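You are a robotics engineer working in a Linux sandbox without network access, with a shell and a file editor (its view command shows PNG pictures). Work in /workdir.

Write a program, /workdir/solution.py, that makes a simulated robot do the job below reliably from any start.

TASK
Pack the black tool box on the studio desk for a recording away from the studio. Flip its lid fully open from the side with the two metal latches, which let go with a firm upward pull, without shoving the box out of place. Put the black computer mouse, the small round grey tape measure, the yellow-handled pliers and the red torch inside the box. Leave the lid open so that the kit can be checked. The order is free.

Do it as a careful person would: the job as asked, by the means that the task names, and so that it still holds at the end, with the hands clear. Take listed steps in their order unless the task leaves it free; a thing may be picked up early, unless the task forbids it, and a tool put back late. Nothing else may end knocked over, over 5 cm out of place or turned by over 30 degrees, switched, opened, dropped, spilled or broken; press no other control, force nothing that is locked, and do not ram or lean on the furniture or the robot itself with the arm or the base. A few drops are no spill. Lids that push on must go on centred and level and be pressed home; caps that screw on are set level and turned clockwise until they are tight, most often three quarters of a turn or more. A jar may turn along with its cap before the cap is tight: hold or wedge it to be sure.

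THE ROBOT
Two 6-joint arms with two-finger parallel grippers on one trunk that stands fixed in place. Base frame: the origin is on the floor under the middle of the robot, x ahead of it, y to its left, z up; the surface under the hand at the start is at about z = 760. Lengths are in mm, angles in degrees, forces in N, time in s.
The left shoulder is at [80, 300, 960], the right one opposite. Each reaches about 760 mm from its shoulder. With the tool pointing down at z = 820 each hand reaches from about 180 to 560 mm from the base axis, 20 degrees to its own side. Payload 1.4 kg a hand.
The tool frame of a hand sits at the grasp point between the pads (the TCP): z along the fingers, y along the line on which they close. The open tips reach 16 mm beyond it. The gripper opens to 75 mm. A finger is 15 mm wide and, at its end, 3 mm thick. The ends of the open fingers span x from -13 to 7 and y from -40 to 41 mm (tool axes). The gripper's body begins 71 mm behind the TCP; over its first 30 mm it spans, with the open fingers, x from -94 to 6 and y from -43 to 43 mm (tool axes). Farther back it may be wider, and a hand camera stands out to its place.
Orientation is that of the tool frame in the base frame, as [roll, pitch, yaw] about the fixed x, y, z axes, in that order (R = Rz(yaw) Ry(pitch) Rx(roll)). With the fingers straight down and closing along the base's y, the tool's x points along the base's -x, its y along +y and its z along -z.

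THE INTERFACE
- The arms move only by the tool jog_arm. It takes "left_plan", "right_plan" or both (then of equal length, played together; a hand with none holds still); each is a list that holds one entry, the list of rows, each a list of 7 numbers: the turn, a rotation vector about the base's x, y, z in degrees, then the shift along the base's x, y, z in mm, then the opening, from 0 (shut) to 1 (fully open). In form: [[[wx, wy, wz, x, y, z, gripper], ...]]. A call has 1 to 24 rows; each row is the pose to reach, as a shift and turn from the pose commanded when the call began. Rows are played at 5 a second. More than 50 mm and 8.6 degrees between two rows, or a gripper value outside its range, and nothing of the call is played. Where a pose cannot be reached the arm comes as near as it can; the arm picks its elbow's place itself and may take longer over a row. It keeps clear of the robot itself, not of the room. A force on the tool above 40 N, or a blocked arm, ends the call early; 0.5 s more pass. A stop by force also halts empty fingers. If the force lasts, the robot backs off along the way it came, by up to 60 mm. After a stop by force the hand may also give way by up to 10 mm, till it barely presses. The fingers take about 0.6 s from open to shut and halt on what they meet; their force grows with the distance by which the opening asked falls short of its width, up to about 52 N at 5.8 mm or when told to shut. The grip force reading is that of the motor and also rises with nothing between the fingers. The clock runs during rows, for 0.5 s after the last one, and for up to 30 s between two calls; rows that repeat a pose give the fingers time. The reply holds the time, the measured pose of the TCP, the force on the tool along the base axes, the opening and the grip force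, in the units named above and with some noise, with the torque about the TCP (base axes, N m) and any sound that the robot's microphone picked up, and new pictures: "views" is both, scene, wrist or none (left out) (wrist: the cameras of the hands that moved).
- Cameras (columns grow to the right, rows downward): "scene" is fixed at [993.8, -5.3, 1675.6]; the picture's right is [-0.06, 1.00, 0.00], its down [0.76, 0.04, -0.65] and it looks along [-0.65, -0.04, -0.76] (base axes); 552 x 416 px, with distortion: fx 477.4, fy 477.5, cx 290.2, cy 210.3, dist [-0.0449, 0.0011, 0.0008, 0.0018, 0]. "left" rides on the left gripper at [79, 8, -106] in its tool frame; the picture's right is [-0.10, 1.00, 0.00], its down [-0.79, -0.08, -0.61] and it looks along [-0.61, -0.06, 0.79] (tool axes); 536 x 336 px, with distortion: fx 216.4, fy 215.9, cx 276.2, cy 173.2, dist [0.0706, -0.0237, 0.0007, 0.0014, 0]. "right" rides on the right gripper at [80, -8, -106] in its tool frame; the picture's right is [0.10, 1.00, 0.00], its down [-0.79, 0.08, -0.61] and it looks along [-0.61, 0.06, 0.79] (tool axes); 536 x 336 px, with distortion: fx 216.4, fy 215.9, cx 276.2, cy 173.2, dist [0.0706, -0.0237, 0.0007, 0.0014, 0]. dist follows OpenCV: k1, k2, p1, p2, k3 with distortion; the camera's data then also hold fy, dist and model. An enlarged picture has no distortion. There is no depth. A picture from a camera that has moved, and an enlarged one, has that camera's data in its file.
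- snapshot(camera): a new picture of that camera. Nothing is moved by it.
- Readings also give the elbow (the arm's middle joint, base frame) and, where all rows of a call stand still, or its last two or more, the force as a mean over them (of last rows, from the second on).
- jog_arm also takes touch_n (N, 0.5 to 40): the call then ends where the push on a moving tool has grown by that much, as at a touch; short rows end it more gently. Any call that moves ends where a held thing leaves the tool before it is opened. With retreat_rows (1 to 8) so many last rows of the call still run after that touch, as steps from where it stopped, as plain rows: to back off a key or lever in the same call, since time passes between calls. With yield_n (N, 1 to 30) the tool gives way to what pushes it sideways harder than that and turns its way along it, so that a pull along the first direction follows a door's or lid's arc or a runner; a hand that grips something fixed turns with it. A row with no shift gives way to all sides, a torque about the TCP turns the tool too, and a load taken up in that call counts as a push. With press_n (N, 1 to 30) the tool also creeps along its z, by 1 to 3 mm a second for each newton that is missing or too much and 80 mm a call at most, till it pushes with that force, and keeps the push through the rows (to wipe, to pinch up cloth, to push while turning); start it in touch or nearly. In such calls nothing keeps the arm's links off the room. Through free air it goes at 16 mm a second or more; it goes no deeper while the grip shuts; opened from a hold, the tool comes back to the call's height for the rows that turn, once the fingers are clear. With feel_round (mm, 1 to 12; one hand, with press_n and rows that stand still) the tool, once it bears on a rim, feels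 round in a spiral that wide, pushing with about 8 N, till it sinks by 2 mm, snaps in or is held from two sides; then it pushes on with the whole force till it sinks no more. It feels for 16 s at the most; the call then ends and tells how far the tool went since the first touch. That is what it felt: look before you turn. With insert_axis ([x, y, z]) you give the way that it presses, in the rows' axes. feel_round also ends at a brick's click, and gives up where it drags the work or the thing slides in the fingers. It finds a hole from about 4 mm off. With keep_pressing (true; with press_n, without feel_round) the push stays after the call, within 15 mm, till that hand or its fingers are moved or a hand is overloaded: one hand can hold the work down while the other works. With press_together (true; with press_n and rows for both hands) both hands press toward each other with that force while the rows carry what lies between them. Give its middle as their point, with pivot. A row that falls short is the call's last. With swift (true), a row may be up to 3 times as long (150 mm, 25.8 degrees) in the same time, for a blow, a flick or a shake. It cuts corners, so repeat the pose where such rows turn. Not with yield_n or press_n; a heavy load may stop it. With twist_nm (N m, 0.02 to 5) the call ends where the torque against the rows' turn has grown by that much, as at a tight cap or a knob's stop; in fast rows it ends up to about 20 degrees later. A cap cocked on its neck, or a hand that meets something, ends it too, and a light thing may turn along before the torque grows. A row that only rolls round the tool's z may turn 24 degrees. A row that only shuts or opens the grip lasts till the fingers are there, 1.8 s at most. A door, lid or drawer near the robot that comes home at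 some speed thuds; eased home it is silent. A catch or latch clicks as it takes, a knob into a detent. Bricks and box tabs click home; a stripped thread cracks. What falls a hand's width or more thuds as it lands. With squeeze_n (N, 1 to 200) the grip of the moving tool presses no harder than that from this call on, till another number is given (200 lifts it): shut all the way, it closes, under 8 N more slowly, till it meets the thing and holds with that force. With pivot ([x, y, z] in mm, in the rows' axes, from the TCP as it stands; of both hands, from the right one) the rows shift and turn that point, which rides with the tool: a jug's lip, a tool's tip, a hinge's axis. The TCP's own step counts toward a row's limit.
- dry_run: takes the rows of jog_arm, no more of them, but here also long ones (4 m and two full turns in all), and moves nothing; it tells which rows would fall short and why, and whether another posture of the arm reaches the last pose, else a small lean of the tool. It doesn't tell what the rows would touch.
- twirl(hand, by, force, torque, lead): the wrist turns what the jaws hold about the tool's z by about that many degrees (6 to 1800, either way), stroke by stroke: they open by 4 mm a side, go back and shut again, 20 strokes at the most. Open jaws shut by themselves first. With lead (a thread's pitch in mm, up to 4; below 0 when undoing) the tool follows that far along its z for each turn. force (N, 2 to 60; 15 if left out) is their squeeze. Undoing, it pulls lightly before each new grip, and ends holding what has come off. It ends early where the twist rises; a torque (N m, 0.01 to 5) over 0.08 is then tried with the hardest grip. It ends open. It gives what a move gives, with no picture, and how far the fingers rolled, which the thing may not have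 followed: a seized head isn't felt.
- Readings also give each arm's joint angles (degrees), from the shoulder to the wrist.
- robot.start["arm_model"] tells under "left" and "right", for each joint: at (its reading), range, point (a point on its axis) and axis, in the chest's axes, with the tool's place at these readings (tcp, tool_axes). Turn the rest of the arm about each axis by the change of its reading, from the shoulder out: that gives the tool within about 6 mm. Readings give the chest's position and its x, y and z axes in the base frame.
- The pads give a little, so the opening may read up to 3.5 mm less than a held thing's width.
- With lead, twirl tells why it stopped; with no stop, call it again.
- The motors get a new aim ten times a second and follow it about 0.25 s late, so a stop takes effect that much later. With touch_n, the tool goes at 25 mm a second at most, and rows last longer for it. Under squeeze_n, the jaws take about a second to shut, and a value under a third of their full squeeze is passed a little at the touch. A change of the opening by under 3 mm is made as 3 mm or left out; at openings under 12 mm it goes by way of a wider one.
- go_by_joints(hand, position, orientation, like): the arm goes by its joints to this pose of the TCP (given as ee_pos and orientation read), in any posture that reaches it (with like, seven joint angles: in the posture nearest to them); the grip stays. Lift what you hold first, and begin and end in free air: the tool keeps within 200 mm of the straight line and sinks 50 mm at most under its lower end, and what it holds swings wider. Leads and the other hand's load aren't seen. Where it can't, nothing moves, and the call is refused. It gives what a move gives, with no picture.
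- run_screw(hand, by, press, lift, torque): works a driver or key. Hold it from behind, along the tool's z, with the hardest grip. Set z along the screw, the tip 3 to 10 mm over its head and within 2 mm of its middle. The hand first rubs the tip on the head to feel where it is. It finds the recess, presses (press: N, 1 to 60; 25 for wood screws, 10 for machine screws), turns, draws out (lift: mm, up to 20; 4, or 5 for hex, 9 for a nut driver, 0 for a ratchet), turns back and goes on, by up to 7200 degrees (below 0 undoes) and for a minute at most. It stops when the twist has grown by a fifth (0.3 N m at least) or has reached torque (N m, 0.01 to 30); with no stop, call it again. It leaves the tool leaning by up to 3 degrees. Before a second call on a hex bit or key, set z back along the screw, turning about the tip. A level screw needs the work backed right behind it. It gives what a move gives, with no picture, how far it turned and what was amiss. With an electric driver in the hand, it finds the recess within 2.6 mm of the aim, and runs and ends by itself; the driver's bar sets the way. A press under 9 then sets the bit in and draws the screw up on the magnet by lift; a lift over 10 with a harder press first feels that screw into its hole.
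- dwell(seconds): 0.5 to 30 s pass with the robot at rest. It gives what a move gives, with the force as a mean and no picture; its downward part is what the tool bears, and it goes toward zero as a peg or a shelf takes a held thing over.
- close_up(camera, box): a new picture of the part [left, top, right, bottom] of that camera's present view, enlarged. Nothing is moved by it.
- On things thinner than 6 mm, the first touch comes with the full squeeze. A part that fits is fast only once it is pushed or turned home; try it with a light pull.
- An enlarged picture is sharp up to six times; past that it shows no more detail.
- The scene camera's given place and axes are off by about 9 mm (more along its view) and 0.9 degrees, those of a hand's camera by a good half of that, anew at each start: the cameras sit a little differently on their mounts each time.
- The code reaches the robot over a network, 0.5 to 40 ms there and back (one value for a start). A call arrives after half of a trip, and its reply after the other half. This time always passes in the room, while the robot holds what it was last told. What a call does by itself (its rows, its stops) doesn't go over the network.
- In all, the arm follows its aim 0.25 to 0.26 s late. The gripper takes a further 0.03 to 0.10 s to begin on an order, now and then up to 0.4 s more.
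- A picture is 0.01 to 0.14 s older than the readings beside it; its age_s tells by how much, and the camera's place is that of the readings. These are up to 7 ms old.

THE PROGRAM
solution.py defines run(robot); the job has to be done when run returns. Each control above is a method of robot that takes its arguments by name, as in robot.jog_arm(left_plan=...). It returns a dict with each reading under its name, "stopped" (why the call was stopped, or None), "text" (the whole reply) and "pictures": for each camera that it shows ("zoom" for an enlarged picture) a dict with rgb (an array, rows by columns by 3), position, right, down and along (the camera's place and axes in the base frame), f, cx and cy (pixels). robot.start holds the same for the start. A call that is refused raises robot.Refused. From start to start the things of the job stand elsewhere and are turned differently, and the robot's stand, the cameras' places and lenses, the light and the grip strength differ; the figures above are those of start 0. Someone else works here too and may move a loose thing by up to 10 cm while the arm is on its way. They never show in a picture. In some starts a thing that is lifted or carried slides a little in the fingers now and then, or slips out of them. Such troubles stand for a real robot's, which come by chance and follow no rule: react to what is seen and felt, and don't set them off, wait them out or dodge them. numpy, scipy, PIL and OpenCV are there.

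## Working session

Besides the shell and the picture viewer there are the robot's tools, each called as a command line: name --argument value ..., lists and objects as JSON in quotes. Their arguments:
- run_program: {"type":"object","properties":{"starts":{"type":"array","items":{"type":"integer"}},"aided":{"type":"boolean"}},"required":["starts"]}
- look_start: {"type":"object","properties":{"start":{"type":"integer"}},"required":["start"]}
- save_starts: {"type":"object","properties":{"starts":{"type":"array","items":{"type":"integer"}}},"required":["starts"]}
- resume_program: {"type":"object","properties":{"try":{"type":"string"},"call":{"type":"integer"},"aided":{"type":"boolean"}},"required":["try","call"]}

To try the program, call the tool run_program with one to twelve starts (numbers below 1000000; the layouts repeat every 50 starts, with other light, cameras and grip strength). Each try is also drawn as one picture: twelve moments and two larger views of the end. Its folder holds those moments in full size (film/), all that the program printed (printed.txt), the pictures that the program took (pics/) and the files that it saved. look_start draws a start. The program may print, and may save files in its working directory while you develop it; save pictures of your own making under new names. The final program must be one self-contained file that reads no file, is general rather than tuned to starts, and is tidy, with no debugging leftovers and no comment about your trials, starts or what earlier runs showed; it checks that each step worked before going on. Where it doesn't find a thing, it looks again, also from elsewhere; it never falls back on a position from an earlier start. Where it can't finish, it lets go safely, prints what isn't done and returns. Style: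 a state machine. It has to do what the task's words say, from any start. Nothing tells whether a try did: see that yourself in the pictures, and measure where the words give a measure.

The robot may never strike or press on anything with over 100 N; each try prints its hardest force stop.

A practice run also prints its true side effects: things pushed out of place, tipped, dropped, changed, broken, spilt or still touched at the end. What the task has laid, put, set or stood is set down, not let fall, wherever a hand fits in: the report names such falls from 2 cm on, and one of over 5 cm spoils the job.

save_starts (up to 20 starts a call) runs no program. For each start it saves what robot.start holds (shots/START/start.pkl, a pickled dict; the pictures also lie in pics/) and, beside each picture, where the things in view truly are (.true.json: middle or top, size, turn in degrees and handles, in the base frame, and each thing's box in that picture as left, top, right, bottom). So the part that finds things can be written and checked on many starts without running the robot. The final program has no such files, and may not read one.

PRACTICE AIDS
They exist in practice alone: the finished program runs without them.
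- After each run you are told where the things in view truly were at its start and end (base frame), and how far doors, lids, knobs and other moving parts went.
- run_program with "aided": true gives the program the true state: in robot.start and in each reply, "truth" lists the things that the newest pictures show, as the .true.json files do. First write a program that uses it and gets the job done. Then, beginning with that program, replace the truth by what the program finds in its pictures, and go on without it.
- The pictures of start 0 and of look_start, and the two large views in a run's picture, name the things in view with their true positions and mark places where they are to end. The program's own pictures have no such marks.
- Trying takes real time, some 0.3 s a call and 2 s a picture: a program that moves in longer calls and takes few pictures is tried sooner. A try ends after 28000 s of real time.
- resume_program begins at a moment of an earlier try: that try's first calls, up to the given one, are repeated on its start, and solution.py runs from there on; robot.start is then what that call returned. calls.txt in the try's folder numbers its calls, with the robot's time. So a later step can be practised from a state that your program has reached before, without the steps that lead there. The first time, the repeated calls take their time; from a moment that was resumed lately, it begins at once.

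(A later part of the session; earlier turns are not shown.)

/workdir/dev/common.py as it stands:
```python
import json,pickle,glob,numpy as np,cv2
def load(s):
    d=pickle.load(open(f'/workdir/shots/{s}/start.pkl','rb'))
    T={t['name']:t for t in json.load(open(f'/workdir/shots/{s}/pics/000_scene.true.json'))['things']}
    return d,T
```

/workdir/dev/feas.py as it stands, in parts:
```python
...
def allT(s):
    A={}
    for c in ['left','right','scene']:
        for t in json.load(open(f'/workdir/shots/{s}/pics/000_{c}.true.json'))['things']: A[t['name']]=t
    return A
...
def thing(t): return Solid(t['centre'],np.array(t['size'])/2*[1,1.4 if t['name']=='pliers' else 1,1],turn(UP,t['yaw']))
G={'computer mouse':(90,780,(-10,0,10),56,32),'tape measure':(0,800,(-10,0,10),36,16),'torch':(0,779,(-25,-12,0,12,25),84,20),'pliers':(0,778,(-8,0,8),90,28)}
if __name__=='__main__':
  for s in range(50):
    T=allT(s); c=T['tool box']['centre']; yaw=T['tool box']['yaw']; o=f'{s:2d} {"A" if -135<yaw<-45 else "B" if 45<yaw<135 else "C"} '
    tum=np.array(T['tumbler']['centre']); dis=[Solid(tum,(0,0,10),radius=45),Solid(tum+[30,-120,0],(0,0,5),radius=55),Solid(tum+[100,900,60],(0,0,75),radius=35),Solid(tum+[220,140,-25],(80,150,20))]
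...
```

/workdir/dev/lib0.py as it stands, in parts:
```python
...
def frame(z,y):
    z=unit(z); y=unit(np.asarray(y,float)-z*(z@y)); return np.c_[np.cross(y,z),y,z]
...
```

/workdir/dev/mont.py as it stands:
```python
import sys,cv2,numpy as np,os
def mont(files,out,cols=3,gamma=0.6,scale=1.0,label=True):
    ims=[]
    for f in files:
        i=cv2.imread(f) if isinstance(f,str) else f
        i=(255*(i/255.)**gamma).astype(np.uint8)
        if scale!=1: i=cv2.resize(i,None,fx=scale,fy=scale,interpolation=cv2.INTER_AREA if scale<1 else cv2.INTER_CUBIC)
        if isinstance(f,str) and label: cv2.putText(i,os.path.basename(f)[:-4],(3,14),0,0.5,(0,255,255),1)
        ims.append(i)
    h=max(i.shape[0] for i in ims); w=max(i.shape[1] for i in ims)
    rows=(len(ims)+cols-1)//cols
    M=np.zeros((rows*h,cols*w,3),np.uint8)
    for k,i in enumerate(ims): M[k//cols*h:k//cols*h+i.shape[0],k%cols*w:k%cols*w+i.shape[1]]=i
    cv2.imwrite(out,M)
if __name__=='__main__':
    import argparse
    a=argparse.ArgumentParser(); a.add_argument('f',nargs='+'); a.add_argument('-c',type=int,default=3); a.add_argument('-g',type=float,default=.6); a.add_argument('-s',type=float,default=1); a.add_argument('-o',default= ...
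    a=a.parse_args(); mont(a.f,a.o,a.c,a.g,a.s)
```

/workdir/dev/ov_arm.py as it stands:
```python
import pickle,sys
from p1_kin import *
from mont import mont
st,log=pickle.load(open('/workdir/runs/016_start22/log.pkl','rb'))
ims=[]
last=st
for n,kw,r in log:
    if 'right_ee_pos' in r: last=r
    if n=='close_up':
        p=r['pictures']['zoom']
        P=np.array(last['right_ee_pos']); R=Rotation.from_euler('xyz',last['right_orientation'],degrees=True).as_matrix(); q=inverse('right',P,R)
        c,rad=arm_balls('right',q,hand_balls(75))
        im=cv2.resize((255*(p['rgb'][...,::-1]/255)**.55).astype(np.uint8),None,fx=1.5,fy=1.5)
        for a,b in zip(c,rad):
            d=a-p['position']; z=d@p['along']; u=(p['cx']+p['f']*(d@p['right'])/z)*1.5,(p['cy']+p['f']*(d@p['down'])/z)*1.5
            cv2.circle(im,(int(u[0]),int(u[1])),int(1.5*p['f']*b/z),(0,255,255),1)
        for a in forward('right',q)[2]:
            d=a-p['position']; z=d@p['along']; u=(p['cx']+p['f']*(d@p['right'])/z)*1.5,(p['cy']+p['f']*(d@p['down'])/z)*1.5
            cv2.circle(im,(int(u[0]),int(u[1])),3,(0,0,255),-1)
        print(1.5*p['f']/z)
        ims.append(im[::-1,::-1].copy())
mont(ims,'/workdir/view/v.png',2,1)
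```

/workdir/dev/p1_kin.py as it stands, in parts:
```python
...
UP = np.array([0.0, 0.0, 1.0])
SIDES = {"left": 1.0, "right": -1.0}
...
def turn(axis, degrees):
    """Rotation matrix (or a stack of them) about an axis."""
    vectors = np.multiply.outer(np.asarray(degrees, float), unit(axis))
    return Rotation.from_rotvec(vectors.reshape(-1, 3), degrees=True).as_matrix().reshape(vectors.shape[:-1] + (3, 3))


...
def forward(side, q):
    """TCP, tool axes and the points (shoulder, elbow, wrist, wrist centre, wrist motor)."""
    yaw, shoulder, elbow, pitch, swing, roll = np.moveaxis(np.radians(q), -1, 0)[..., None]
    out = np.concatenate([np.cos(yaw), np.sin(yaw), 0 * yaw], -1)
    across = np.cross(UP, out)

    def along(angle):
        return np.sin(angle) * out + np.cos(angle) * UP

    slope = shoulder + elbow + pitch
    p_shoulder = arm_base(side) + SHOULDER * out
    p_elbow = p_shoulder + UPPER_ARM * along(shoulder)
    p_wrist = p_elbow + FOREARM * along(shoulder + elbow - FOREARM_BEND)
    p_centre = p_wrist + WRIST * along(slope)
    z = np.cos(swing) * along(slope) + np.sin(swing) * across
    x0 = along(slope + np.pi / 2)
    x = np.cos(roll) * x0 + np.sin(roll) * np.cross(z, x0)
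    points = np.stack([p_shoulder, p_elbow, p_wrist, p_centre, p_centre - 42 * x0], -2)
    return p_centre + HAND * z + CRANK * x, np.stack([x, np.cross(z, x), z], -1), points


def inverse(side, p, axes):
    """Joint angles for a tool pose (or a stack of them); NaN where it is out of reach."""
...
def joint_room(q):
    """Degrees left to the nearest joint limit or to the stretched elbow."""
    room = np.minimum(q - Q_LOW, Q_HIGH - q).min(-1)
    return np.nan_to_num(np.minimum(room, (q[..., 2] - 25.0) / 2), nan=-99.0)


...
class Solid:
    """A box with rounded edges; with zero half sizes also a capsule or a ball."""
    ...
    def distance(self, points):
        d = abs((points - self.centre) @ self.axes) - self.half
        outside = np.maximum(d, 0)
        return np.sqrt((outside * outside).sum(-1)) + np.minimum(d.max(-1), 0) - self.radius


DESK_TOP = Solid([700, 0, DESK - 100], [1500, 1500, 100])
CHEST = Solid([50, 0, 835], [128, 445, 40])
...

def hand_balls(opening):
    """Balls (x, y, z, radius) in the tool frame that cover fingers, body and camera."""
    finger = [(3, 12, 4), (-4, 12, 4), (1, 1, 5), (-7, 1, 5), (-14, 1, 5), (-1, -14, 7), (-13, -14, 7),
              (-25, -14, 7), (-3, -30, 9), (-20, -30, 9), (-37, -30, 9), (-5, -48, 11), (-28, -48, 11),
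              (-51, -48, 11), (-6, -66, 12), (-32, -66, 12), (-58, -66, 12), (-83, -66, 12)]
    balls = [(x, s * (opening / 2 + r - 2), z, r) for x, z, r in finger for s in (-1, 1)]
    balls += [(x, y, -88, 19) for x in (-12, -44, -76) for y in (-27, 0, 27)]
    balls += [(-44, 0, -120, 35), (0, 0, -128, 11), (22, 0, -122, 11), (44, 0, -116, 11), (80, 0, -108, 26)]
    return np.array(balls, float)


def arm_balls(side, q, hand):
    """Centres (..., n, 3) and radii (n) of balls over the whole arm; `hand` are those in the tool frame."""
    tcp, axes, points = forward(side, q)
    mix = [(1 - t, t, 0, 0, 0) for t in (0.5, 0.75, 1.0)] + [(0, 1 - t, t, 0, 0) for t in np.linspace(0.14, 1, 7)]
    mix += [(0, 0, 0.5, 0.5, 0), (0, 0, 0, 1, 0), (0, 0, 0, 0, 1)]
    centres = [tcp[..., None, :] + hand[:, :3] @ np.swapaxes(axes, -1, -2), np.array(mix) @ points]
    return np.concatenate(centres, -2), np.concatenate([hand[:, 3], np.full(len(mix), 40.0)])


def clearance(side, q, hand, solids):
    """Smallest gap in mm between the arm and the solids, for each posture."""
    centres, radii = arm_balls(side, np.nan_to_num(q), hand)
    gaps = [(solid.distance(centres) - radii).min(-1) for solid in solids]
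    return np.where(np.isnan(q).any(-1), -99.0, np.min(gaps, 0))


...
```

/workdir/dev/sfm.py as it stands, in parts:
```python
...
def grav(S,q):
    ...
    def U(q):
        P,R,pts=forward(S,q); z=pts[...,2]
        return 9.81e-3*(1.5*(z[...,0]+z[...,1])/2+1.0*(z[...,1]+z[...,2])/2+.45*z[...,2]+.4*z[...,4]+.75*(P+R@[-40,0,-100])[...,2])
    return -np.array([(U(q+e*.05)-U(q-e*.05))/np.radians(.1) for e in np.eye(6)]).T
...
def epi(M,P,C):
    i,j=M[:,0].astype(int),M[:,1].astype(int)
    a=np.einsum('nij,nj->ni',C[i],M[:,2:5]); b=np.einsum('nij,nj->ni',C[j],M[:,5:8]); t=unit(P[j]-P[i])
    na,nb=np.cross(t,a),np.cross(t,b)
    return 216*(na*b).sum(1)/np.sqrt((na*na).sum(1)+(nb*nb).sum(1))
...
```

View /workdir/view/v.png

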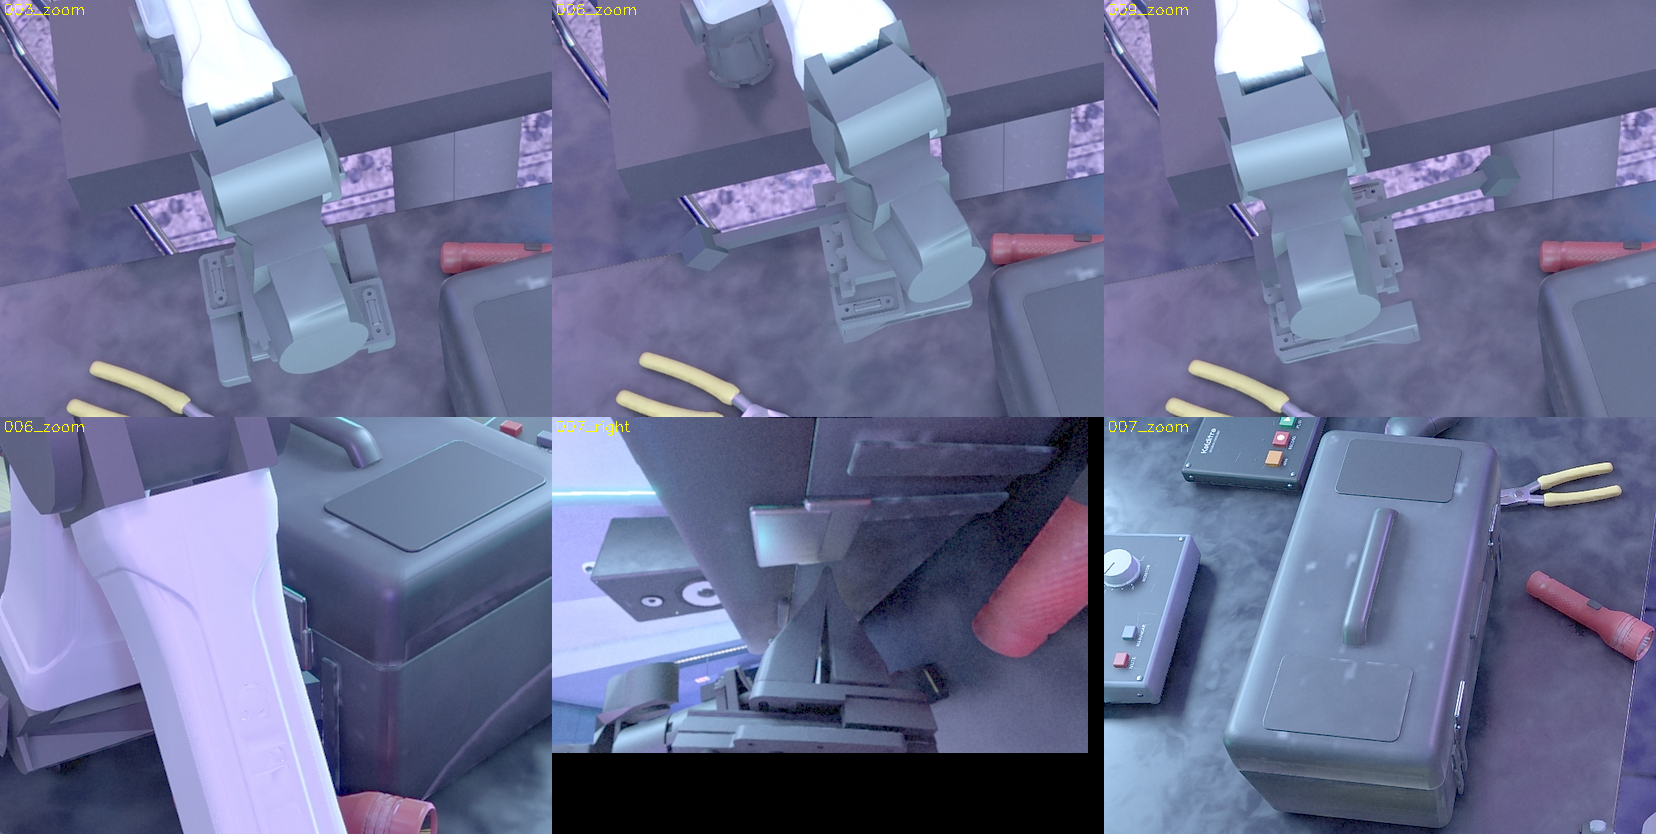

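```bash
cd /workdir && python3 - <<'E'
s=open('dev/p1_kin.py').read()
s=s.replace('''    """TCP, tool axes and the points (shoulder, elbow, wrist, wrist centre, wrist motor)."""''','''    """TCP, tool axes and the points (shoulder, elbow, forearm root, wrist, wrist centre, wrist motor)."""''')
s=s.replace('''    points = np.stack([p_shoulder, p_elbow, p_wrist, p_centre, p_centre - 42 * x0], -2)''','''    p_root = p_elbow + 60 * along(shoulder + elbow - np.pi / 2)
    points = np.stack([p_shoulder, p_elbow, p_root, p_wrist, p_centre, p_centre - 84 * x0], -2)''')
a=s.index('def hand_balls'); b=s.index('def clearance')
s=s[:a]+'''def hand_balls(opening):
    """Balls (x, y, z, radius) in the tool frame that cover fingers, body and camera."""
    finger = [(2, 12, 4), (-6, 12, 4), (1, -2, 5), (-16, -2, 5), (-1, -20, 7), (-30, -20, 7),
              (-3, -42, 10), (-27, -42, 10), (-51, -42, 10), (-6, -68, 13), (-44, -68, 13), (-82, -68, 13)]
    balls = [(x, s * (opening / 2 + r - 2), z, r) for x, z, r in finger for s in (-1, 1)]
    balls += [(x, y, -86, 18) for x in (-12, -76) for y in (-27, 0, 27)]
    balls += [(-44, 0, -120, 33), (2, 0, -126, 9), (26, 0, -123, 9), (52, 0, -120, 9), (84, 0, -113, 22)]
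    return np.array(balls, float)


ARM_MIX = np.array([(1 - t, t, 0, 0, 0, 0) for t in (0.4, 0.6, 0.8, 1.0)]
                   + [(0, 0, 1 - t, t, 0, 0) for t in np.linspace(0, 1, 8)]
                   + [(0, 0, 0, 0.5, 0.5, 0), (0, 0, 0, 0, 1, 0), (0, 0, 0, 0, 0.45, 0.55), (0, 0, 0, 0, 0, 1)])
ARM_RADII = np.array([40] * 4 + [36] * 7 + [42, 36, 35, 39, 39], float)


def arm_balls(side, q, hand):
    """Centres (..., n, 3) and radii (n) of balls over the whole arm; `hand` are those in the tool frame."""
    tcp, axes, points = forward(side, q)
    centres = [tcp[..., None, :] + hand[:, :3] @ np.swapaxes(axes, -1, -2), ARM_MIX @ points]
    return np.concatenate(centres, -2), np.concatenate([hand[:, 3], ARM_RADII])


'''+s[b:]
open('dev/p1_kin.py','w').write(s)
E
cd dev && python3 ov_arm.py && python3 -c "
import cv2;i=cv2.imread('../view/v.png');cv2.imwrite('../view/v.png',cv2.resize(i,None,fx=.7,fy=.7,interpolation=cv2.INTER_AREA))"
cat > feas2.py <<'E'
from p1_kin import *
from feas import allT,thing
import sys,time
def rot(ax,deg):
    a=np.radians(deg); c,s=np.cos(a),np.sin(a); R=np.zeros(a.shape+(3,3)); i,j=(ax+1)%3,(ax+2)%3
    R[...,ax,ax]=1; R[...,i,i]=c; R[...,j,j]=c; R[...,j,i]=s; R[...,i,j]=-s; return R
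def boxsol(c,yaw,ang,hollow):
    B=turn(UP,yaw); o=np.array([c[0],c[1],0.]); L=turn(-B[:,0],ang); piv=o+B@[0,106,884]
    S=[Solid(piv+L@B@(np.array(p)-[0,106,884]),h,L@B,r) for p,h,r in [((0,0,905.5),(192,96,13.5),8),((0,0,940),(74,6,8),5)]]
    if hollow: S+=[Solid(o+B@p,h,B) for p,h in [((0,102,822),(200,2,61)),((0,-102,822),(200,2,61)),((198,0,822),(2,104,61)),((-198,0,822),(2,104,61))]]
    else: S+=[Solid(o+B@[0,0,822],(200,106,61),B)]
    return S
def search(score,lo,hi,rng,n=6000,rounds=8,keep=40):
    lo,hi=np.array(lo,float),np.array(hi,float); x=rng.uniform(lo,hi,(n*4,len(lo))); s=score(x)
    for r in range(rounds):
        b=np.argsort(-s)[:keep]; x,s=x[b],s[b]
        y=np.clip(x[rng.integers(len(x),size=n//4)]+rng.normal(size=(n//4,len(lo)))*(hi-lo)*.1*.75**r*(rng.uniform(size=(n//4,len(lo)))<.6),lo,hi)
        x,s=np.r_[x,y],np.r_[s,score(y)]
    b=s.argmax(); return x[b],s[b]
F=np.diag([-1.,1,-1])
# name: yaw offset, grasp z, lean max, balls(x,y,z,r) about centre, rest height, width
OB={'computer mouse':(90,778,10,[(x,y,0,19) for x in(-37,0,37) for y in(-12,12)],19,63,779,10),
'tape measure':(0,798,15,[(19*np.cos(a),0,19*np.sin(a),16) for a in np.arange(8)*np.pi/4],34,32,794,5),
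'torch':(0,779,30,[(x,0,0,19) for x in(-65,-30,0,30,65)],19,36,779,20),
'pliers':(0,775,8,[(-80,-20,0,8),(-80,20,0,8),(0,0,0,8),(80,0,0,8)],8,40,768,15)}
def gap(c,r,W): return np.min([(s.distance(c)-r).min(-1) for s in W],0)
def study(s,ang_grasp=0):
    T=allT(s); c=T['tool box']['centre']; yaw=T['tool box']['yaw']; o=f'{s:2d} {"A" if -135<yaw<-45 else "B" if 45<yaw<135 else "C"} {c[0]:.0f},{c[1]:4.0f},{yaw:4.0f} '
    tum=np.array(T['tumbler']['centre']); dis=[Solid(tum,(0,0,10),radius=45),Solid(tum+[30,-120,0],(0,0,5),radius=55),Solid(tum+[100,900,60],(0,0,75),radius=35),CHEST]
    B=turn(UP,yaw); rng=np.random.default_rng(0)
    for n,(da,z,ml,balls,rest,w,cz,off) in OB.items():
        balls=np.array(balls,float); t=T[n]; o+=n[:4]+':'
        for S in SIDES:
            def grasp(x,ang):
                G=rot(2,180.*(x[:,0]>0))@rot(0,x[:,2])@rot(1,-x[:,1])@F; gp=np.c_[x[:,3],0*x[:,3],z-cz+0*x[:,3]]
                return G,gp
            def gscore(x,ang):
                G,gp=grasp(x,ang); O=turn(UP,t['yaw']+da); R=O@G; p=gp@O.T+[*t['centre'][:2],cz]
                q=inverse(S,p,R); q2=inverse(S,p+(UP-R[:,:,2])*25,R); sc=np.minimum(joint_room(q),joint_room(q2)+3)*3; m=sc>0
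                if m.any():
                    W=[thing(T[k]) for k in OB if k!=n]+dis+boxsol(c,yaw,ang,False); H=hand_balls(min(75,w+28))
                    cc,r=arm_balls(S,q[m],H); sc[m]=np.min([sc[m],gap(cc,r,W),clearance(S,q2[m],H,W),gap(cc[:,8:],r[8:],[DESK_TOP])+8],0)
                return np.minimum(sc,30)
            def pscore(x,out=False):
                G,gp=grasp(x,0); O=B@rot(2,x[:,6])@rot(0,x[:,8])@rot(1,x[:,7]); bc=balls[:,:3]@np.swapaxes(O,1,2)
                h=-(bc[...,2]-balls[:,3]).min(1); fall=h-rest; cen=np.c_[x[:,4:6],764+h]@B.T+[c[0],c[1],0]; bc=bc+cen[:,None]
                R=O@G; p=cen+np.einsum('nij,nj->ni',O,gp); q=inverse(S,p,R); l=abs((bc-[c[0],c[1],0])@B)
                sc=np.min([joint_room(q)*3,(197-l[...,0]-balls[:,3]).min(1)+3,(101-l[...,1]-balls[:,3]).min(1)+3,(32-fall)],0); m=sc>0
                if m.any():
                    cc,r=arm_balls(S,q[m],hand_balls(min(75,w+12))); sc[m]=np.min([sc[m],gap(cc,r,boxsol(c,yaw,105,True)+dis),gap(cc[:,8:],r[8:],[DESK_TOP])+8],0)
                return np.minimum(sc,30)
            lo=[-1,-40,-ml,-off,-180,-80,-180,-25,-35]; hi=[1,55,ml,off,180,80,180,25,35]
            g0=search(lambda x:gscore(x,0),lo[:4],hi[:4],rng,300,3)[1]; g1=search(lambda x:gscore(x,105),lo[:4],hi[:4],rng,300,3)[1] if g0>0 else -99
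            x,p=search(pscore,lo,hi,rng,2500)
            def both(x):
                sc=gscore(x,0); m=sc>-5
                if m.any(): sc[m]=np.minimum(sc[m],pscore(x[m]))
                sc[~m]-=200; return sc
            d=search(both,lo,hi,rng,2000)[1] if g0>0 else -99
            f=lambda v:'%2d'%v if v>0 else ' -'
            o+=f' {S[0]}{f(g0)},{f(g1)},{f(p)},{f(d)}'
        o+='|'
    print(o,flush=True)
if __name__=='__main__':
    for s in sys.argv[1:]: study(int(s))
E
export OMP_NUM_THREADS=1 OPENBLAS_NUM_THREADS=1; time (python3 feas2.py $(seq 0 2 49) > /tmp/a.txt & python3 feas2.py $(seq 1 2 49) > /tmp/b.txt; wait); cat /tmp/a.txt /tmp/b.txt | sort -k2,2 -k1,1n
```

```text
1.7333121147432122
1.730221526063099
1.451888140853476
1.4505020450699118
 0 A 535,  66, -74 comp: l -, -,30, - r 5, 5,30, 5|tape: l30,30,30,30 r30,30,30,30|torc: l30,30,30,30 r30,30,30,30|plie: l -, -,30, - r30,30,30,29|
 1 A 560,  10, -90 comp: l -, -,30, - r30,30,30,30|tape: l30,30,30,30 r30,30,30,30|torc: l30,30,30,30 r30,30,30,30|plie: l -, -,30, - r30,30,30,30|
 2 A 507, 162, -91 comp: l -, -,30, - r30,30,27,28|tape: l17,18,30,17 r18,18,30,18|torc: l30,30,30,30 r30,30,30,29|plie: l -, -,30, - r30,30,29,27|
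 4 A 446,  45, -93 comp: l -, -,30, - r27,27,30,28|tape: l -, -,30, - r -, -,30, -|torc: l19,19,30,20 r30,30,30,30|plie: l -, -,30, - r25,25,30,24|
 6 A 485, 133, -91 comp: l -, -,30, - r30,30,30,30|tape: l 6, 7,30, 8 r 8, 8,30, 8|torc: l15,18,30,16 r11,10,30,12|plie: l -, -,30, - r30,30,30,28|
 8 A 526,  21, -92 comp: l -, -,30, - r30,30,30,30|tape: l19,20,30,20 r30,30,30,30|torc: l30,30,30,30 r30,30,30,30|plie: l 6, 7,30, 8 r30,30,30,30|
 9 A 571, 130, -85 comp: l -, -,30, - r30,30,24,24|tape: l30,30,30,30 r30,30,30,30|torc: l30,30,30,30 r30,30,26,25|plie: l -, -,30, - r30,30,25,23|
11 A 450,  67,-101 comp: l -, -,30, - r30,30,30,30|tape: l13,19,30,13 r 6, 7,30, 7|torc: l15,18,30,18 r29,29,30,29|plie: l -, -,30, - r13,13,30,14|
12 A 521,  64, -78 comp: l -, -,30, - r30,30,30,30|tape: l27,30,30,27 r24,30,30,25|torc: l30,26,30,28 r16,18,30,16|plie: l 7, 6,30, 8 r30,30,30,30|
14 A 582,  35, -92 comp: l -, -,30, - r30,30,28,29|tape: l30,30,30,30 r30,30,30,30|torc: l30,30,30,30 r30,30,30,30|plie: l -, -,30, - r30,30,30,28|
16 A 522,  53, -93 comp: l -, -,30, - r30,30,30,30|tape: l30,30,30,30 r30,30,30,30|torc: l20,20,30,21 r20,21,30,20|plie: l 0, -,30, 1 r30,30,30,29|
17 A 596, 125, -85 comp: l20,22,30,22 r30,30,21,19|tape: l30,30,30,30 r30,30,25,24|torc: l30,30,30,30 r30,30,22,17|plie: l -, -,30, - r30,30,20,20|
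18 A 511,  96, -81 comp: l -, -,30, - r30,30,30,30|tape: l22,22,30,22 r20,20,30,20|torc: l30,30,30,30 r30,30,30,30|plie: l30,30,30,29 r30,30,30,30|
25 A 519,  65, -95 comp: l -, -,30, - r30,30,30,30|tape: l20,20,30,20 r20,20,30,20|torc: l 8, 8,30, 8 r 8, 8,30, 8|plie: l -, -,30, - r -, -,30, -|
26 A 488, 196, -81 comp: l -, -,30, - r30,30,27,25|tape: l23,30,30,24 r30,30,30,22|torc: l 8, 8,30, 8 r 7, 8,30, 6|plie: l23,22,30,25 r30,30,27,23|
27 A 553, 143,-103 comp: l -, -,30, - r30,30,27,28|tape: l30,30,30,30 r -, -,30, -|torc: l30,30,30,30 r30,30,30,25|plie: l23,23,30,24 r30,30,27,23|
29 A 564,  72, -92 comp: l -, -,30, - r30,30,30,29|tape: l30,30,30,30 r -, -,30, -|torc: l30,30,30,30 r30,30,30,30|plie: l15,17,30,19 r30,30,30,30|
31 A 537, 126, -90 comp: l -, -,30, - r30,30,29,27|tape: l30,30,30,30 r30,30,30,30|torc: l28,28,30,28 r28,29,30,26|plie: l -, -,30, - r30,30,29,28|
35 A 630,  76, -87 comp: l -, -,30, - r23,23,19,15|tape: l22,27,30,21 r15,18,25,17|torc: l30,30,30,30 r30,30,21, 9|plie: l -, -,30, - r30,30,18,19|
36 A 575,  55, -90 comp: l -, -,30, - r30,30,28,28|tape: l30,30,30,30 r30,30,30,30|torc: l30,30,30,30 r30,30,30,27|plie: l -, -,30, - r30,30,29,28|
40 A 510,  60, -90 comp: l -, -,30, - r30,30,30,30|tape: l11,14,30,11 r23,30,30,23|torc: l30,30,30,30 r30,30,30,30|plie: l -, -,30, - r30,30,30,30|
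43 A 460, 110, -90 comp: l -, -,30, - r30,30,30,30|tape: l -, -,30, - r -, -,30, -|torc: l30,30,30,28 r27,30,30,28|plie: l -, -,30, - r30,30,30,28|
45 A 510,  60, -90 comp: l -, -,30, - r30,30,30,30|tape: l 2, 2,30, 2 r 1, 1,30, 1|torc: l27,27,30,27 r27,27,30,27|plie: l26,25,30,26 r30,30,30,30|
47 A 510,  60, -90 comp: l -, -,30, - r23,23,30,23|tape: l30,30,30,30 r30,30,30,30|torc: l25,23,30,26 r27,27,30,28|plie: l -, -,30, - r30,30,30,30|
 3 B 498, 205,  92 comp: l -, -,30, - r30,30,17,10|tape: l30, 3,30,30 r30, -,18,15|torc: l30,11,30,29 r30,17,18,16|plie: l30, 3,29,25 r30,30,17,16|
 5 B 487, 219,  88 comp: l -, -,30, - r30,30,22,18|tape: l24, 0,30,24 r22, 3,23,20|torc: l30,30,30,30 r30,30,24,23|plie: l29,28,30,28 r30,30,23,16|
 7 B 574,  -3,  89 comp: l -, -, -, - r30,30, -, -|tape: l30,30, 1, - r30,30, 4, 3|torc: l30,28, -, - r30,29, -, -|plie: l -, -, -, - r30,30, -, -|
10 B 643,  82,  99 comp: l -, -, -, - r30,28, -, -|tape: l16,16, -, - r16,16, -, -|torc: l30,28, -, - r30,20, -, -|plie: l 9, 9, -, - r30,30, -, -|
13 B 596,  89,  84 comp: l -, -, -, - r29,29,10, 7|tape: l30,30, -, - r30,30,11,12|torc: l30,30, -, - r30,30,11, 7|plie: l -, -, -, - r30,30, -, -|
15 B 550, 112,  82 comp: l -, -, -, - r30,30,21,17|tape: l30, 9, -, - r30,13,25,24|torc: l30,30, 5, - r30,24,22,20|plie: l -, -, -, - r30,30,20,19|
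19 B 532,  90,  79 comp: l12, -, -, - r30,30,26,18|tape: l25, -, -, - r30, -,30,26|torc: l30,13, 7, - r28,29,27,21|plie: l -, -, 4, - r30,30,26,24|
20 B 598, 170,  88 comp: l -, -, -, - r -, -, -, -|tape: l24, -, -, - r20, -, -, 7|torc: l30,23, -, - r30,21, 6, 6|plie: l -, -, -, - r30,30, -, -|
21 B 630,  37,  88 comp: l -, -, -, - r30,30, -, -|tape: l30,30, -, - r30,30, -, -|torc: l29,28, -, - r25,10, -, -|plie: l -, -, -, - r30,30, -, -|
23 B 555, 164,  87 comp: l -, -, -, - r 7, 7,11, 4|tape: l30,16, 3, - r30, 8,16,14|torc: l30,23, 8, 6 r30,23,15, 6|plie: l -, -, 6, - r30,30, 7, 6|
24 B 599, 129,  90 comp: l -, -, -, - r30,30, 1, -|tape: l30,26, -, - r30, 3, -, -|torc: l30,30, -, - r30,30, -, -|plie: l25,24, -, - r30,30, -, 4|
28 B 648,  78,  80 comp: l -, -, -, - r30,30, 3, -|tape: l30,30, -, - r -, -,10, -|torc: l30,30, -, - r30,30, 8, 4|plie: l30,30, -, - r30,30, 6, 4|
32 B 559,  54,  89 comp: l -, -, -, - r30,30, 6, 3|tape: l30,24, -, - r -, -,10, -|torc: l30,15, -, - r30,12, 7, 8|plie: l -, -, -, - r25,25, 7, 5|
33 B 501, 179,  97 comp: l13, -,30,14 r30,30,10, 9|tape: l 7, -,30, 8 r -, -,12, -|torc: l30,30,30,30 r30,21, 8, 8|plie: l -, -,29, - r30,30, 6, 9|
34 B 546, 180,  94 comp: l -, -,13, - r30,30, 5, 6|tape: l30, 3,14,14 r30, 1,10,10|torc: l30,30,14,13 r30,30, 7, 5|plie: l 8, -,13, 7 r30,30, -, 4|
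37 B 540, 105, 115 comp: l -, -,29, - r30,30, -, -|tape: l30,10,30,30 r30, 2, -, -|torc: l30,30,30,30 r30,29, -, -|plie: l -, -,29, - r30,30, -, -|
38 B 547, 138,  89 comp: l -, -, 6, - r30,30,12,10|tape: l23, -, 7, 6 r15, -,13,13|torc: l30,20,10, 8 r30,20,14,10|plie: l27,26, 7, 4 r30,30,14, 8|
39 B 630,  84,  87 comp: l -, -, -, - r30,30, 4, -|tape: l30,30, -, - r30,30, -, 6|torc: l30,30, -, - r30,30, 6, -|plie: l -, -, -, - r30,30, -, -|
41 B 558, 133, 120 comp: l -, -,29, - r30,30, -, -|tape: l30,28,30,30 r30, 4, -, -|torc: l30,30,30,30 r30,30, -, -|plie: l -, -,29, - r30,30, -, -|
42 B 560, 172,  82 comp: l -, -, -, - r30,30,14,15|tape: l30,30, -, - r30,30,21,18|torc: l30,30, -, - r30,30,20,17|plie: l -, -, 2, - r30,30,16,13|
46 B 530, 210, 103 comp: l -, -,26, - r30,30, -, -|tape: l30, 7,30,30 r28, 4, -, 3|torc: l30,22,26,25 r30,20, 4, 4|plie: l18,18,25,19 r27,28, -, -|
48 B 556, 101,  65 comp: l -, -, -, - r30,30,30,26|tape: l30, 6, -, - r30,22,30,30|torc: l29,29, -, - r30,30,30,29|plie: l -, -, -, - r30,30,30,29|
49 B 569,  96,  97 comp: l14, -, 8, - r30,30, -, -|tape: l30,25, 9, 8 r30,30, -, -|torc: l30,30, 9, 7 r30,30, 3, -|plie: l -, -, 6, - r30,30, -, -|
22 C 560, -16,-179 comp: l -, -,30, - r30,30,30,30|tape: l30,30,30,30 r 3, 4,30, 5|torc: l30,28,30,28 r28,26,30,30|plie: l -, -,30, - r30,30,30,30|
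30 C 532,  49,   3 comp: l -, -,30, - r30,30,30,30|tape: l30, -,30,30 r 8, -,30, 9|torc: l13,14,30,13 r14,14,30,14|plie: l17,16,30,19 r30,30,30,30|
44 C 480,  91,  -3 comp: l -, -,30, - r30,30,30,30|tape: l -, -,30, - r -, -,30, -|torc: l29,30,30,30 r28,27,30,25|plie: l -, -,30, - r30,30,30,30|
real	3m5.515s
user	5m58.798s
sys	0m4.487s
```

View /workdir/view/v.png

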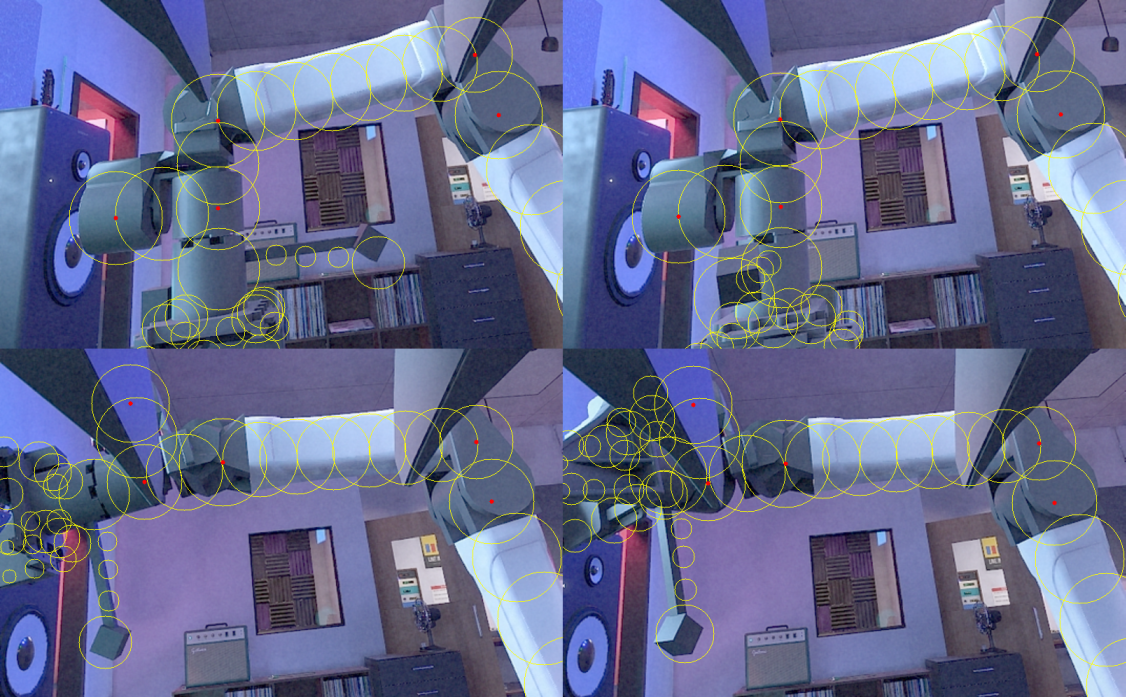

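```bash
cd /workdir
sed -n '/^def run/,$p' runs/015_start10/solution.py; ls runs/015_start10/pics | grep png | tr '\n' ' '; python3 dev/mont.py $(ls runs/015_start10/pics/*_left.png runs/015_start10/pics/*_right.png | awk 'NR%2==1' | head -12) -c 3 -g 0.55
```

```text
def run(robot):
    b=Bot(robot); T=truth(robot.start); sc=robot.start['pictures']['scene']
    B=T['tool box']; c=np.array(B['centre']); b.rng=np.random.default_rng(int(c[0]))
    b.solids=[Solid([c[0],c[1],860],[200,108,100],turn(UP,B['yaw'])),Solid([600,0,760],[450,900,100]),Solid([670,480,860],[130,130,120])]
    try:
        for S in SIDES:
            p,R=b.pose(S); b.line(S,[p[0],p[1],max(p[2],990)],views='wrist')
        for S in SIDES:
            b.go(S,np.array([30*SIDES[S],-10,90,75,0,0.]))
        b.call('snapshot',camera='scene')
        b.zoom('scene',sc,c+[0,0,40],140)
        for n in ('computer mouse','tape measure','pliers','torch'):
            if n in T: b.zoom('scene',sc,T[n]['centre'],60)
        for S in SIDES:
            H=hand_balls(75); W=b.world(S); qs=[]
            tg=[c+[0,0,60]]*7+[np.array(T[n]['centre']) for n in (('tape measure','torch') if S=='left' else ('computer mouse','computer mouse','pliers','torch','tape measure')) if n in T]
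            for X in tg:
                q=b.rng.uniform([-70,-40,40,0,-50,-100],[70,60,130,85,50,100],(6000,6))
                P,R,_=forward(S,q); cam=P+R@[80,0,-106]; d=X-cam; l=np.einsum('nij,ni->nj',R,unit(d))
                g=(l@unit([-.3,0,.95])>.97)&(np.linalg.norm(d,axis=1)>(300 if X[2]>850 else 220))&(np.linalg.norm(d,axis=1)<520)&(joint_room(q)>3)&(d[:,2]<-150)
                q=q[g]
                q=q[clearance(S,q,H,W)>40] if len(q) else q
                if len(q): qs.append(q[0])
            for q in sorted(qs,key=lambda q:q[5]):
                b.go(S,q,views='wrist')
            b.go(S,np.array([30*SIDES[S],-10,90,75,0,0.]))
    finally: b.save()
000_left.png 000_right.png 000_scene.png 001_left.png 002_right.png 006_scene.png 007_zoom.png 008_zoom.png 009_zoom.png 010_zoom.png 011_zoom.png 012_left.png 013_left.png 014_left.png 016_left.png 017_left.png 019_left.png 020_left.png 021_left.png 023_left.png 026_right.png 027_right.png 029_right.png 030_right.png 031_right.png 033_right.png 034_right.png 035_right.png 037_right.png 038_right.png 039_right.png 041_right.png 
```

View /workdir/view/v.png

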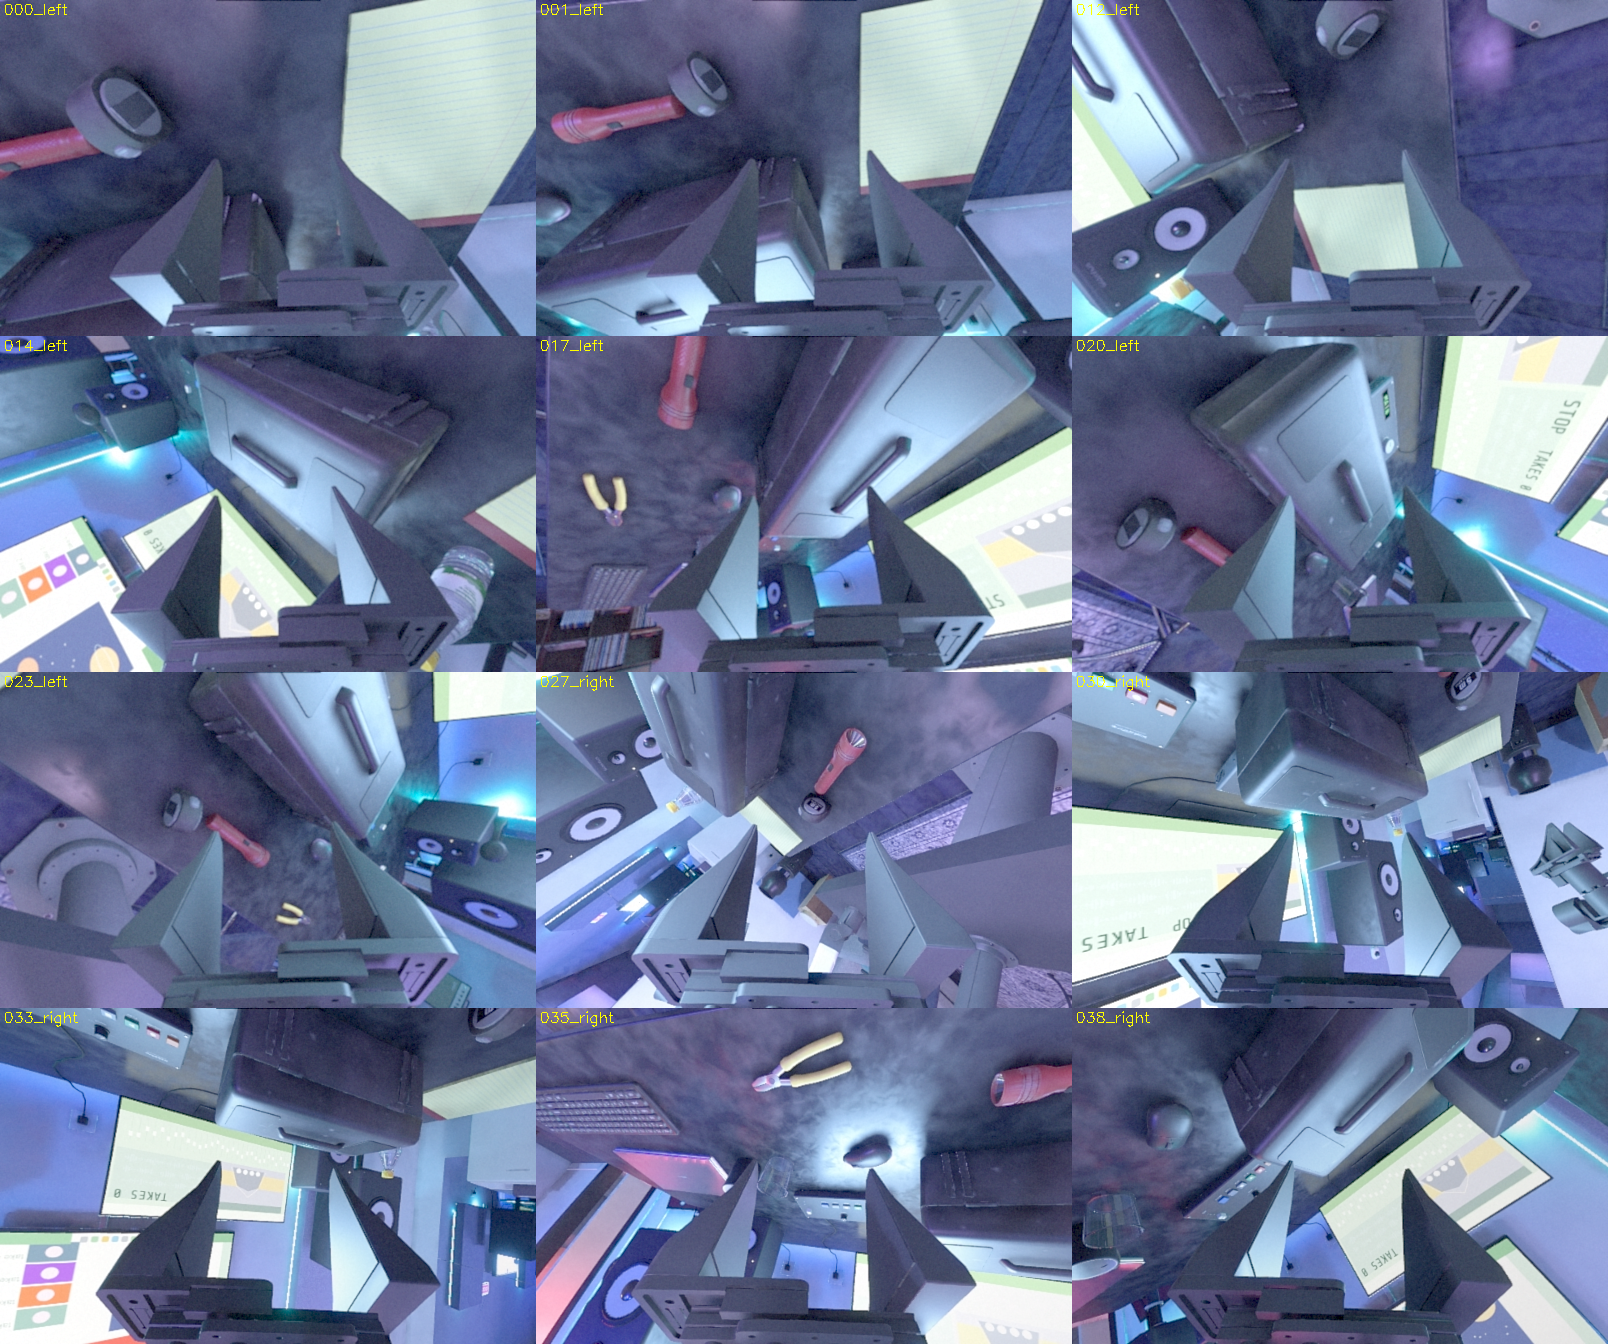

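```bash
cd /workdir/dev && export OMP_NUM_THREADS=1 OPENBLAS_NUM_THREADS=1; sed -i 's/1.0\*(z\[...,1\]+z\[...,2\])\/2+.45\*z\[...,2\]+.4\*z\[...,4\]/1.0*(z[...,2]+z[...,3])\/2+.45*z[...,3]+.4*z[...,5]/' sfm.py; (time python3 sfm.py ../runs/015_start1 ../runs/015_start3 > /tmp/a.txt & python3 sfm.py ../runs/015_start10 ../runs/015_start22 > /tmp/b.txt; wait); cat /tmp/a.txt /tmp/b.txt; python3 - <<'E'
from feas import *
from common import load
D=[];P=[]
for s in range(50):
    T=allT(s); tum=np.array(T['tumbler']['centre'][:2]); d,_=load(s)
    P.append(d['left_ee_pos']+d['right_ee_pos'])
    D.append([np.linalg.norm(tum-T[n]['centre'][:2]) for n in ('computer mouse','pliers')]+[*(np.array(T['tool box']['centre'][:2])-tum)]+[T[n]['tilt'] for n in G])
D=np.array(D); print(np.sort(D[:,0]).round()[:14],np.sort(D[:,1]).round()[:14]); print(D.min(0),D.max(0)); P=np.array(P); print(P.min(0),P.max(0))
print(set(n for s in range(50) for n in allT(s)))
for s in (7,30): print(allT(s)['tool box lid'])
E
```

```text
../runs/015_start1 25 1030 [ 28  71  27 146 218 210 177 131 176 146 124  12  22  82   0   0  57  38  25  22  19 103   0 142  84]
off med 0.26  <1px 0.91
[-0.6   1.05 -1.43 -2.46 -1.    2.76  4.92  0.68  1.08 -0.53  0.17  0.06  0.    0.    0.    0.    0.    0.    0.    0.    0.    0.    0.    0.    0.    0.    0.    0.    0.    0.  ]
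[-1.19  0.15  0.27 -1.56  0.99 -1.44 -1.72 -1.45  3.43 -0.16 -0.15  0.01  0.    0.    0.    0.    0.    0.    0.    0.    0.    0.    0.    0.    0.    0.    0.    0.    0.    0.  ]
+flex med 0.22  <1px 0.91
+lash med 0.22  <1px 0.91
+dir med 0.17  <1px 0.92
[-0.6   0.76 -0.79 -2.51 -0.96  2.76  2.84  0.01  1.58 -0.56  0.33  0.08  0.    0.03  0.    0.07 -0.55  0.05  0.    0.08 -0.09 -0.28  0.2   0.27 -0.13  0.02  0.01 -0.02 -0.04 -0.08]
[-1.39  0.26  0.29 -1.59  0.83 -1.24 -2.59 -0.62  5.23 -0.12  0.08 -0.01  0.    0.02 -0.04  0.45  0.15  0.03  0.    0.03  0.03 -0.18  0.27  0.17 -0.21  0.03 -0.01 -0.01 -0.07 -0.09]
free med 0.15  <1px 0.93
[0.16 0.26 0.16 0.47 0.4  0.41]
../runs/015_start3 25 669 [ 55  64 133  72  17  46  17  67  64  65  59   0  14  20  67 114  46  75  70  72  76  30  16  28  51]
off med 0.31  <1px 0.88
[-0.88 -0.19  0.86 -1.22  0.17  0.09  5.28  4.78  2.02  0.35 -0.35 -0.15  0.    0.    0.    0.    0.    0.    0.    0.    0.    0.    0.    0.    0.    0.    0.    0.    0.    0.  ]
[-0.09  0.36  0.41  1.74 -2.22 -2.29  3.78 -2.99 -5.42  0.02  0.21  0.03  0.    0.    0.    0.    0.    0.    0.    0.    0.    0.    0.    0.    0.    0.    0.    0.    0.    0.  ]
+flex med 0.29  <1px 0.90
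+lash med 0.28  <1px 0.90
+dir med 0.21  <1px 0.93
[-1.15 -0.05  0.03 -2.22  0.11 -0.11  3.64  3.54  4.1   0.33 -0.29 -0.11  0.    0.05  0.31  0.48 -0.56  0.1   0.   -0.01  0.   -0.25  0.05  0.52 -0.15 -0.01  0.12  0.28 -0.15  0.2 ]
[-0.25  0.58 -0.16  0.72 -2.24 -1.98  4.18 -3.33 -0.98  0.05  0.12  0.05  0.    0.02  0.21  0.68  0.13 -0.06  0.   -0.26 -0.02  0.08  0.24 -0.3  -0.19 -0.11 -0.13  0.06 -0.07 -0.03]
free med 0.18  <1px 0.94
[0.22 0.35 0.18 0.84 0.46 0.51]
../runs/015_start10 25 1260 [ 16  67  16  66   0 150 101 155 173 140  69 100 137 143  65  25  85  92 121  19  56 126 174 182 242]
off med 0.29  <1px 0.89
[-0.72  1.16  0.29  1.31  2.59  0.95  6.08  0.78 -1.12  0.04 -0.6   0.01  0.    0.    0.    0.    0.    0.    0.    0.    0.    0.    0.    0.    0.    0.    0.    0.    0.    0.  ]
[-1.3   0.9   0.75  1.56  3.6  -2.61  7.7  -1.74 -4.9  -0.15  0.02 -0.03  0.    0.    0.    0.    0.    0.    0.    0.    0.    0.    0.    0.    0.    0.    0.    0.    0.    0.  ]
+flex med 0.27  <1px 0.90
+lash med 0.26  <1px 0.90
+dir med 0.24  <1px 0.91
[-1.19  0.83  1.3   0.51  2.39  0.8   4.68  1.2   2.26 -0.03 -0.39 -0.01  0.    0.01 -0.13  0.79  1.22 -0.05  0.    0.09  0.14  0.06 -0.07 -0.28 -0.14 -0.04 -0.06 -0.03 -0.02 -0.03]
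[-1.43 -0.23  1.13  1.25  3.55 -2.17  7.46 -1.27  0.96 -0.1   0.13 -0.03  0.    0.06  0.03  0.49  1.23  0.12  0.   -0.03  0.13  0.14 -0.02  0.11 -0.02  0.01  0.05  0.01  0.01 -0.05]
free med 0.19  <1px 0.92
[0.19 0.15 0.17 0.38 0.45 0.43]
../runs/015_start22 25 1002 [ 17  84  17 137 151 114   0  43  14  81  90  52  17 134   0 154 110  71  92  91 135  45  63 132 160]
off med 0.33  <1px 0.89
[-0.84 -0.06  0.85  0.27 -1.07  0.71  5.43 -5.42 -6.56 -0.46 -0.49  0.21  0.    0.    0.    0.    0.    0.    0.    0.    0.    0.    0.    0.    0.    0.    0.    0.    0.    0.  ]
[-0.27 -0.27  0.4   0.7  -0.1   1.07 -6.19 -2.41  0.19 -0.11  0.76  0.12  0.    0.    0.    0.    0.    0.    0.    0.    0.    0.    0.    0.    0.    0.    0.    0.    0.    0.  ]
+flex med 0.28  <1px 0.89
+lash med 0.28  <1px 0.90
+dir med 0.25  <1px 0.91
[ 0.13 -1.03  0.9  -0.43 -1.38  1.28  4.84 -4.68 -5.86 -0.33  0.2   0.2   0.    0.1   0.27 -0.83  0.89 -0.08  0.   -0.11  0.1  -0.05  0.01 -0.37 -0.15 -0.1   0.03 -0.1  -0.01 -0.21]
[-0.07 -0.26  0.81  0.18 -0.16  1.15 -7.69 -2.26  3.84 -0.1   0.86  0.12  0.    0.04 -0.04  0.25  0.37 -0.04  0.   -0.03  0.09  0.29  0.13 -0.19 -0.16 -0.01 -0.04 -0.1  -0.14 -0.09]
free med 0.20  <1px 0.92
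[0.22 0.16 0.17 0.36 0.69 0.46]
[119. 127. 129. 130. 133. 141. 145. 148. 156. 157. 158. 159. 163. 164.] [125. 143. 156. 164. 172. 196. 199. 205. 209. 217. 218. 218. 220. 221.]
[118.59595271 124.90796612 -53.         444.           0.
   1.           0.           1.        ] [291.54759474 372.26334765  90.         622.           0.
   1.           1.           1.        ]
[ 237.2  243.7  884.1  393.6 -303.1  883.8] [ 398.9  464.4 1035.1  399.  -297.2  885.8]
{'tape measure', 'lid', 'tumbler', 'transport controller', 'controller level fader', 'controller record key', 'computer mouse', 'pliers', 'controller stop key', 'controller play key', 'tool box lid', 'notepad', 'controller undo key', 'tool box', 'mug', 'water bottle', 'torch', 'controller arm key', 'controller bounce key'}
{'name': 'tool box lid', 'centre': [575.0, -3.0, 927.0], 'handles': [[681.0, -5.0, 890.0]], 'moves': 'turns', 'axis': [-0.02, -1.0, 0.0], 'pivot': [468.0, -1.0, 884.0], 'now': -0.0, 'shut_open': [0.0, 105.0], 'box': [287, 156, 470, 285]}
{'name': 'tool box lid', 'centre': [532.0, 48.0, 927.0], 'handles': [[537.0, -58.0, 890.0]], 'moves': 'turns', 'axis': [-1.0, -0.05, 0.0], 'pivot': [527.0, 155.0, 884.0], 'now': -0.0, 'shut_open': [0.0, 105.0], 'box': [176, 169, 312, 263]}
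real	0m13.320s
user	0m12.572s
sys	0m0.392s
```

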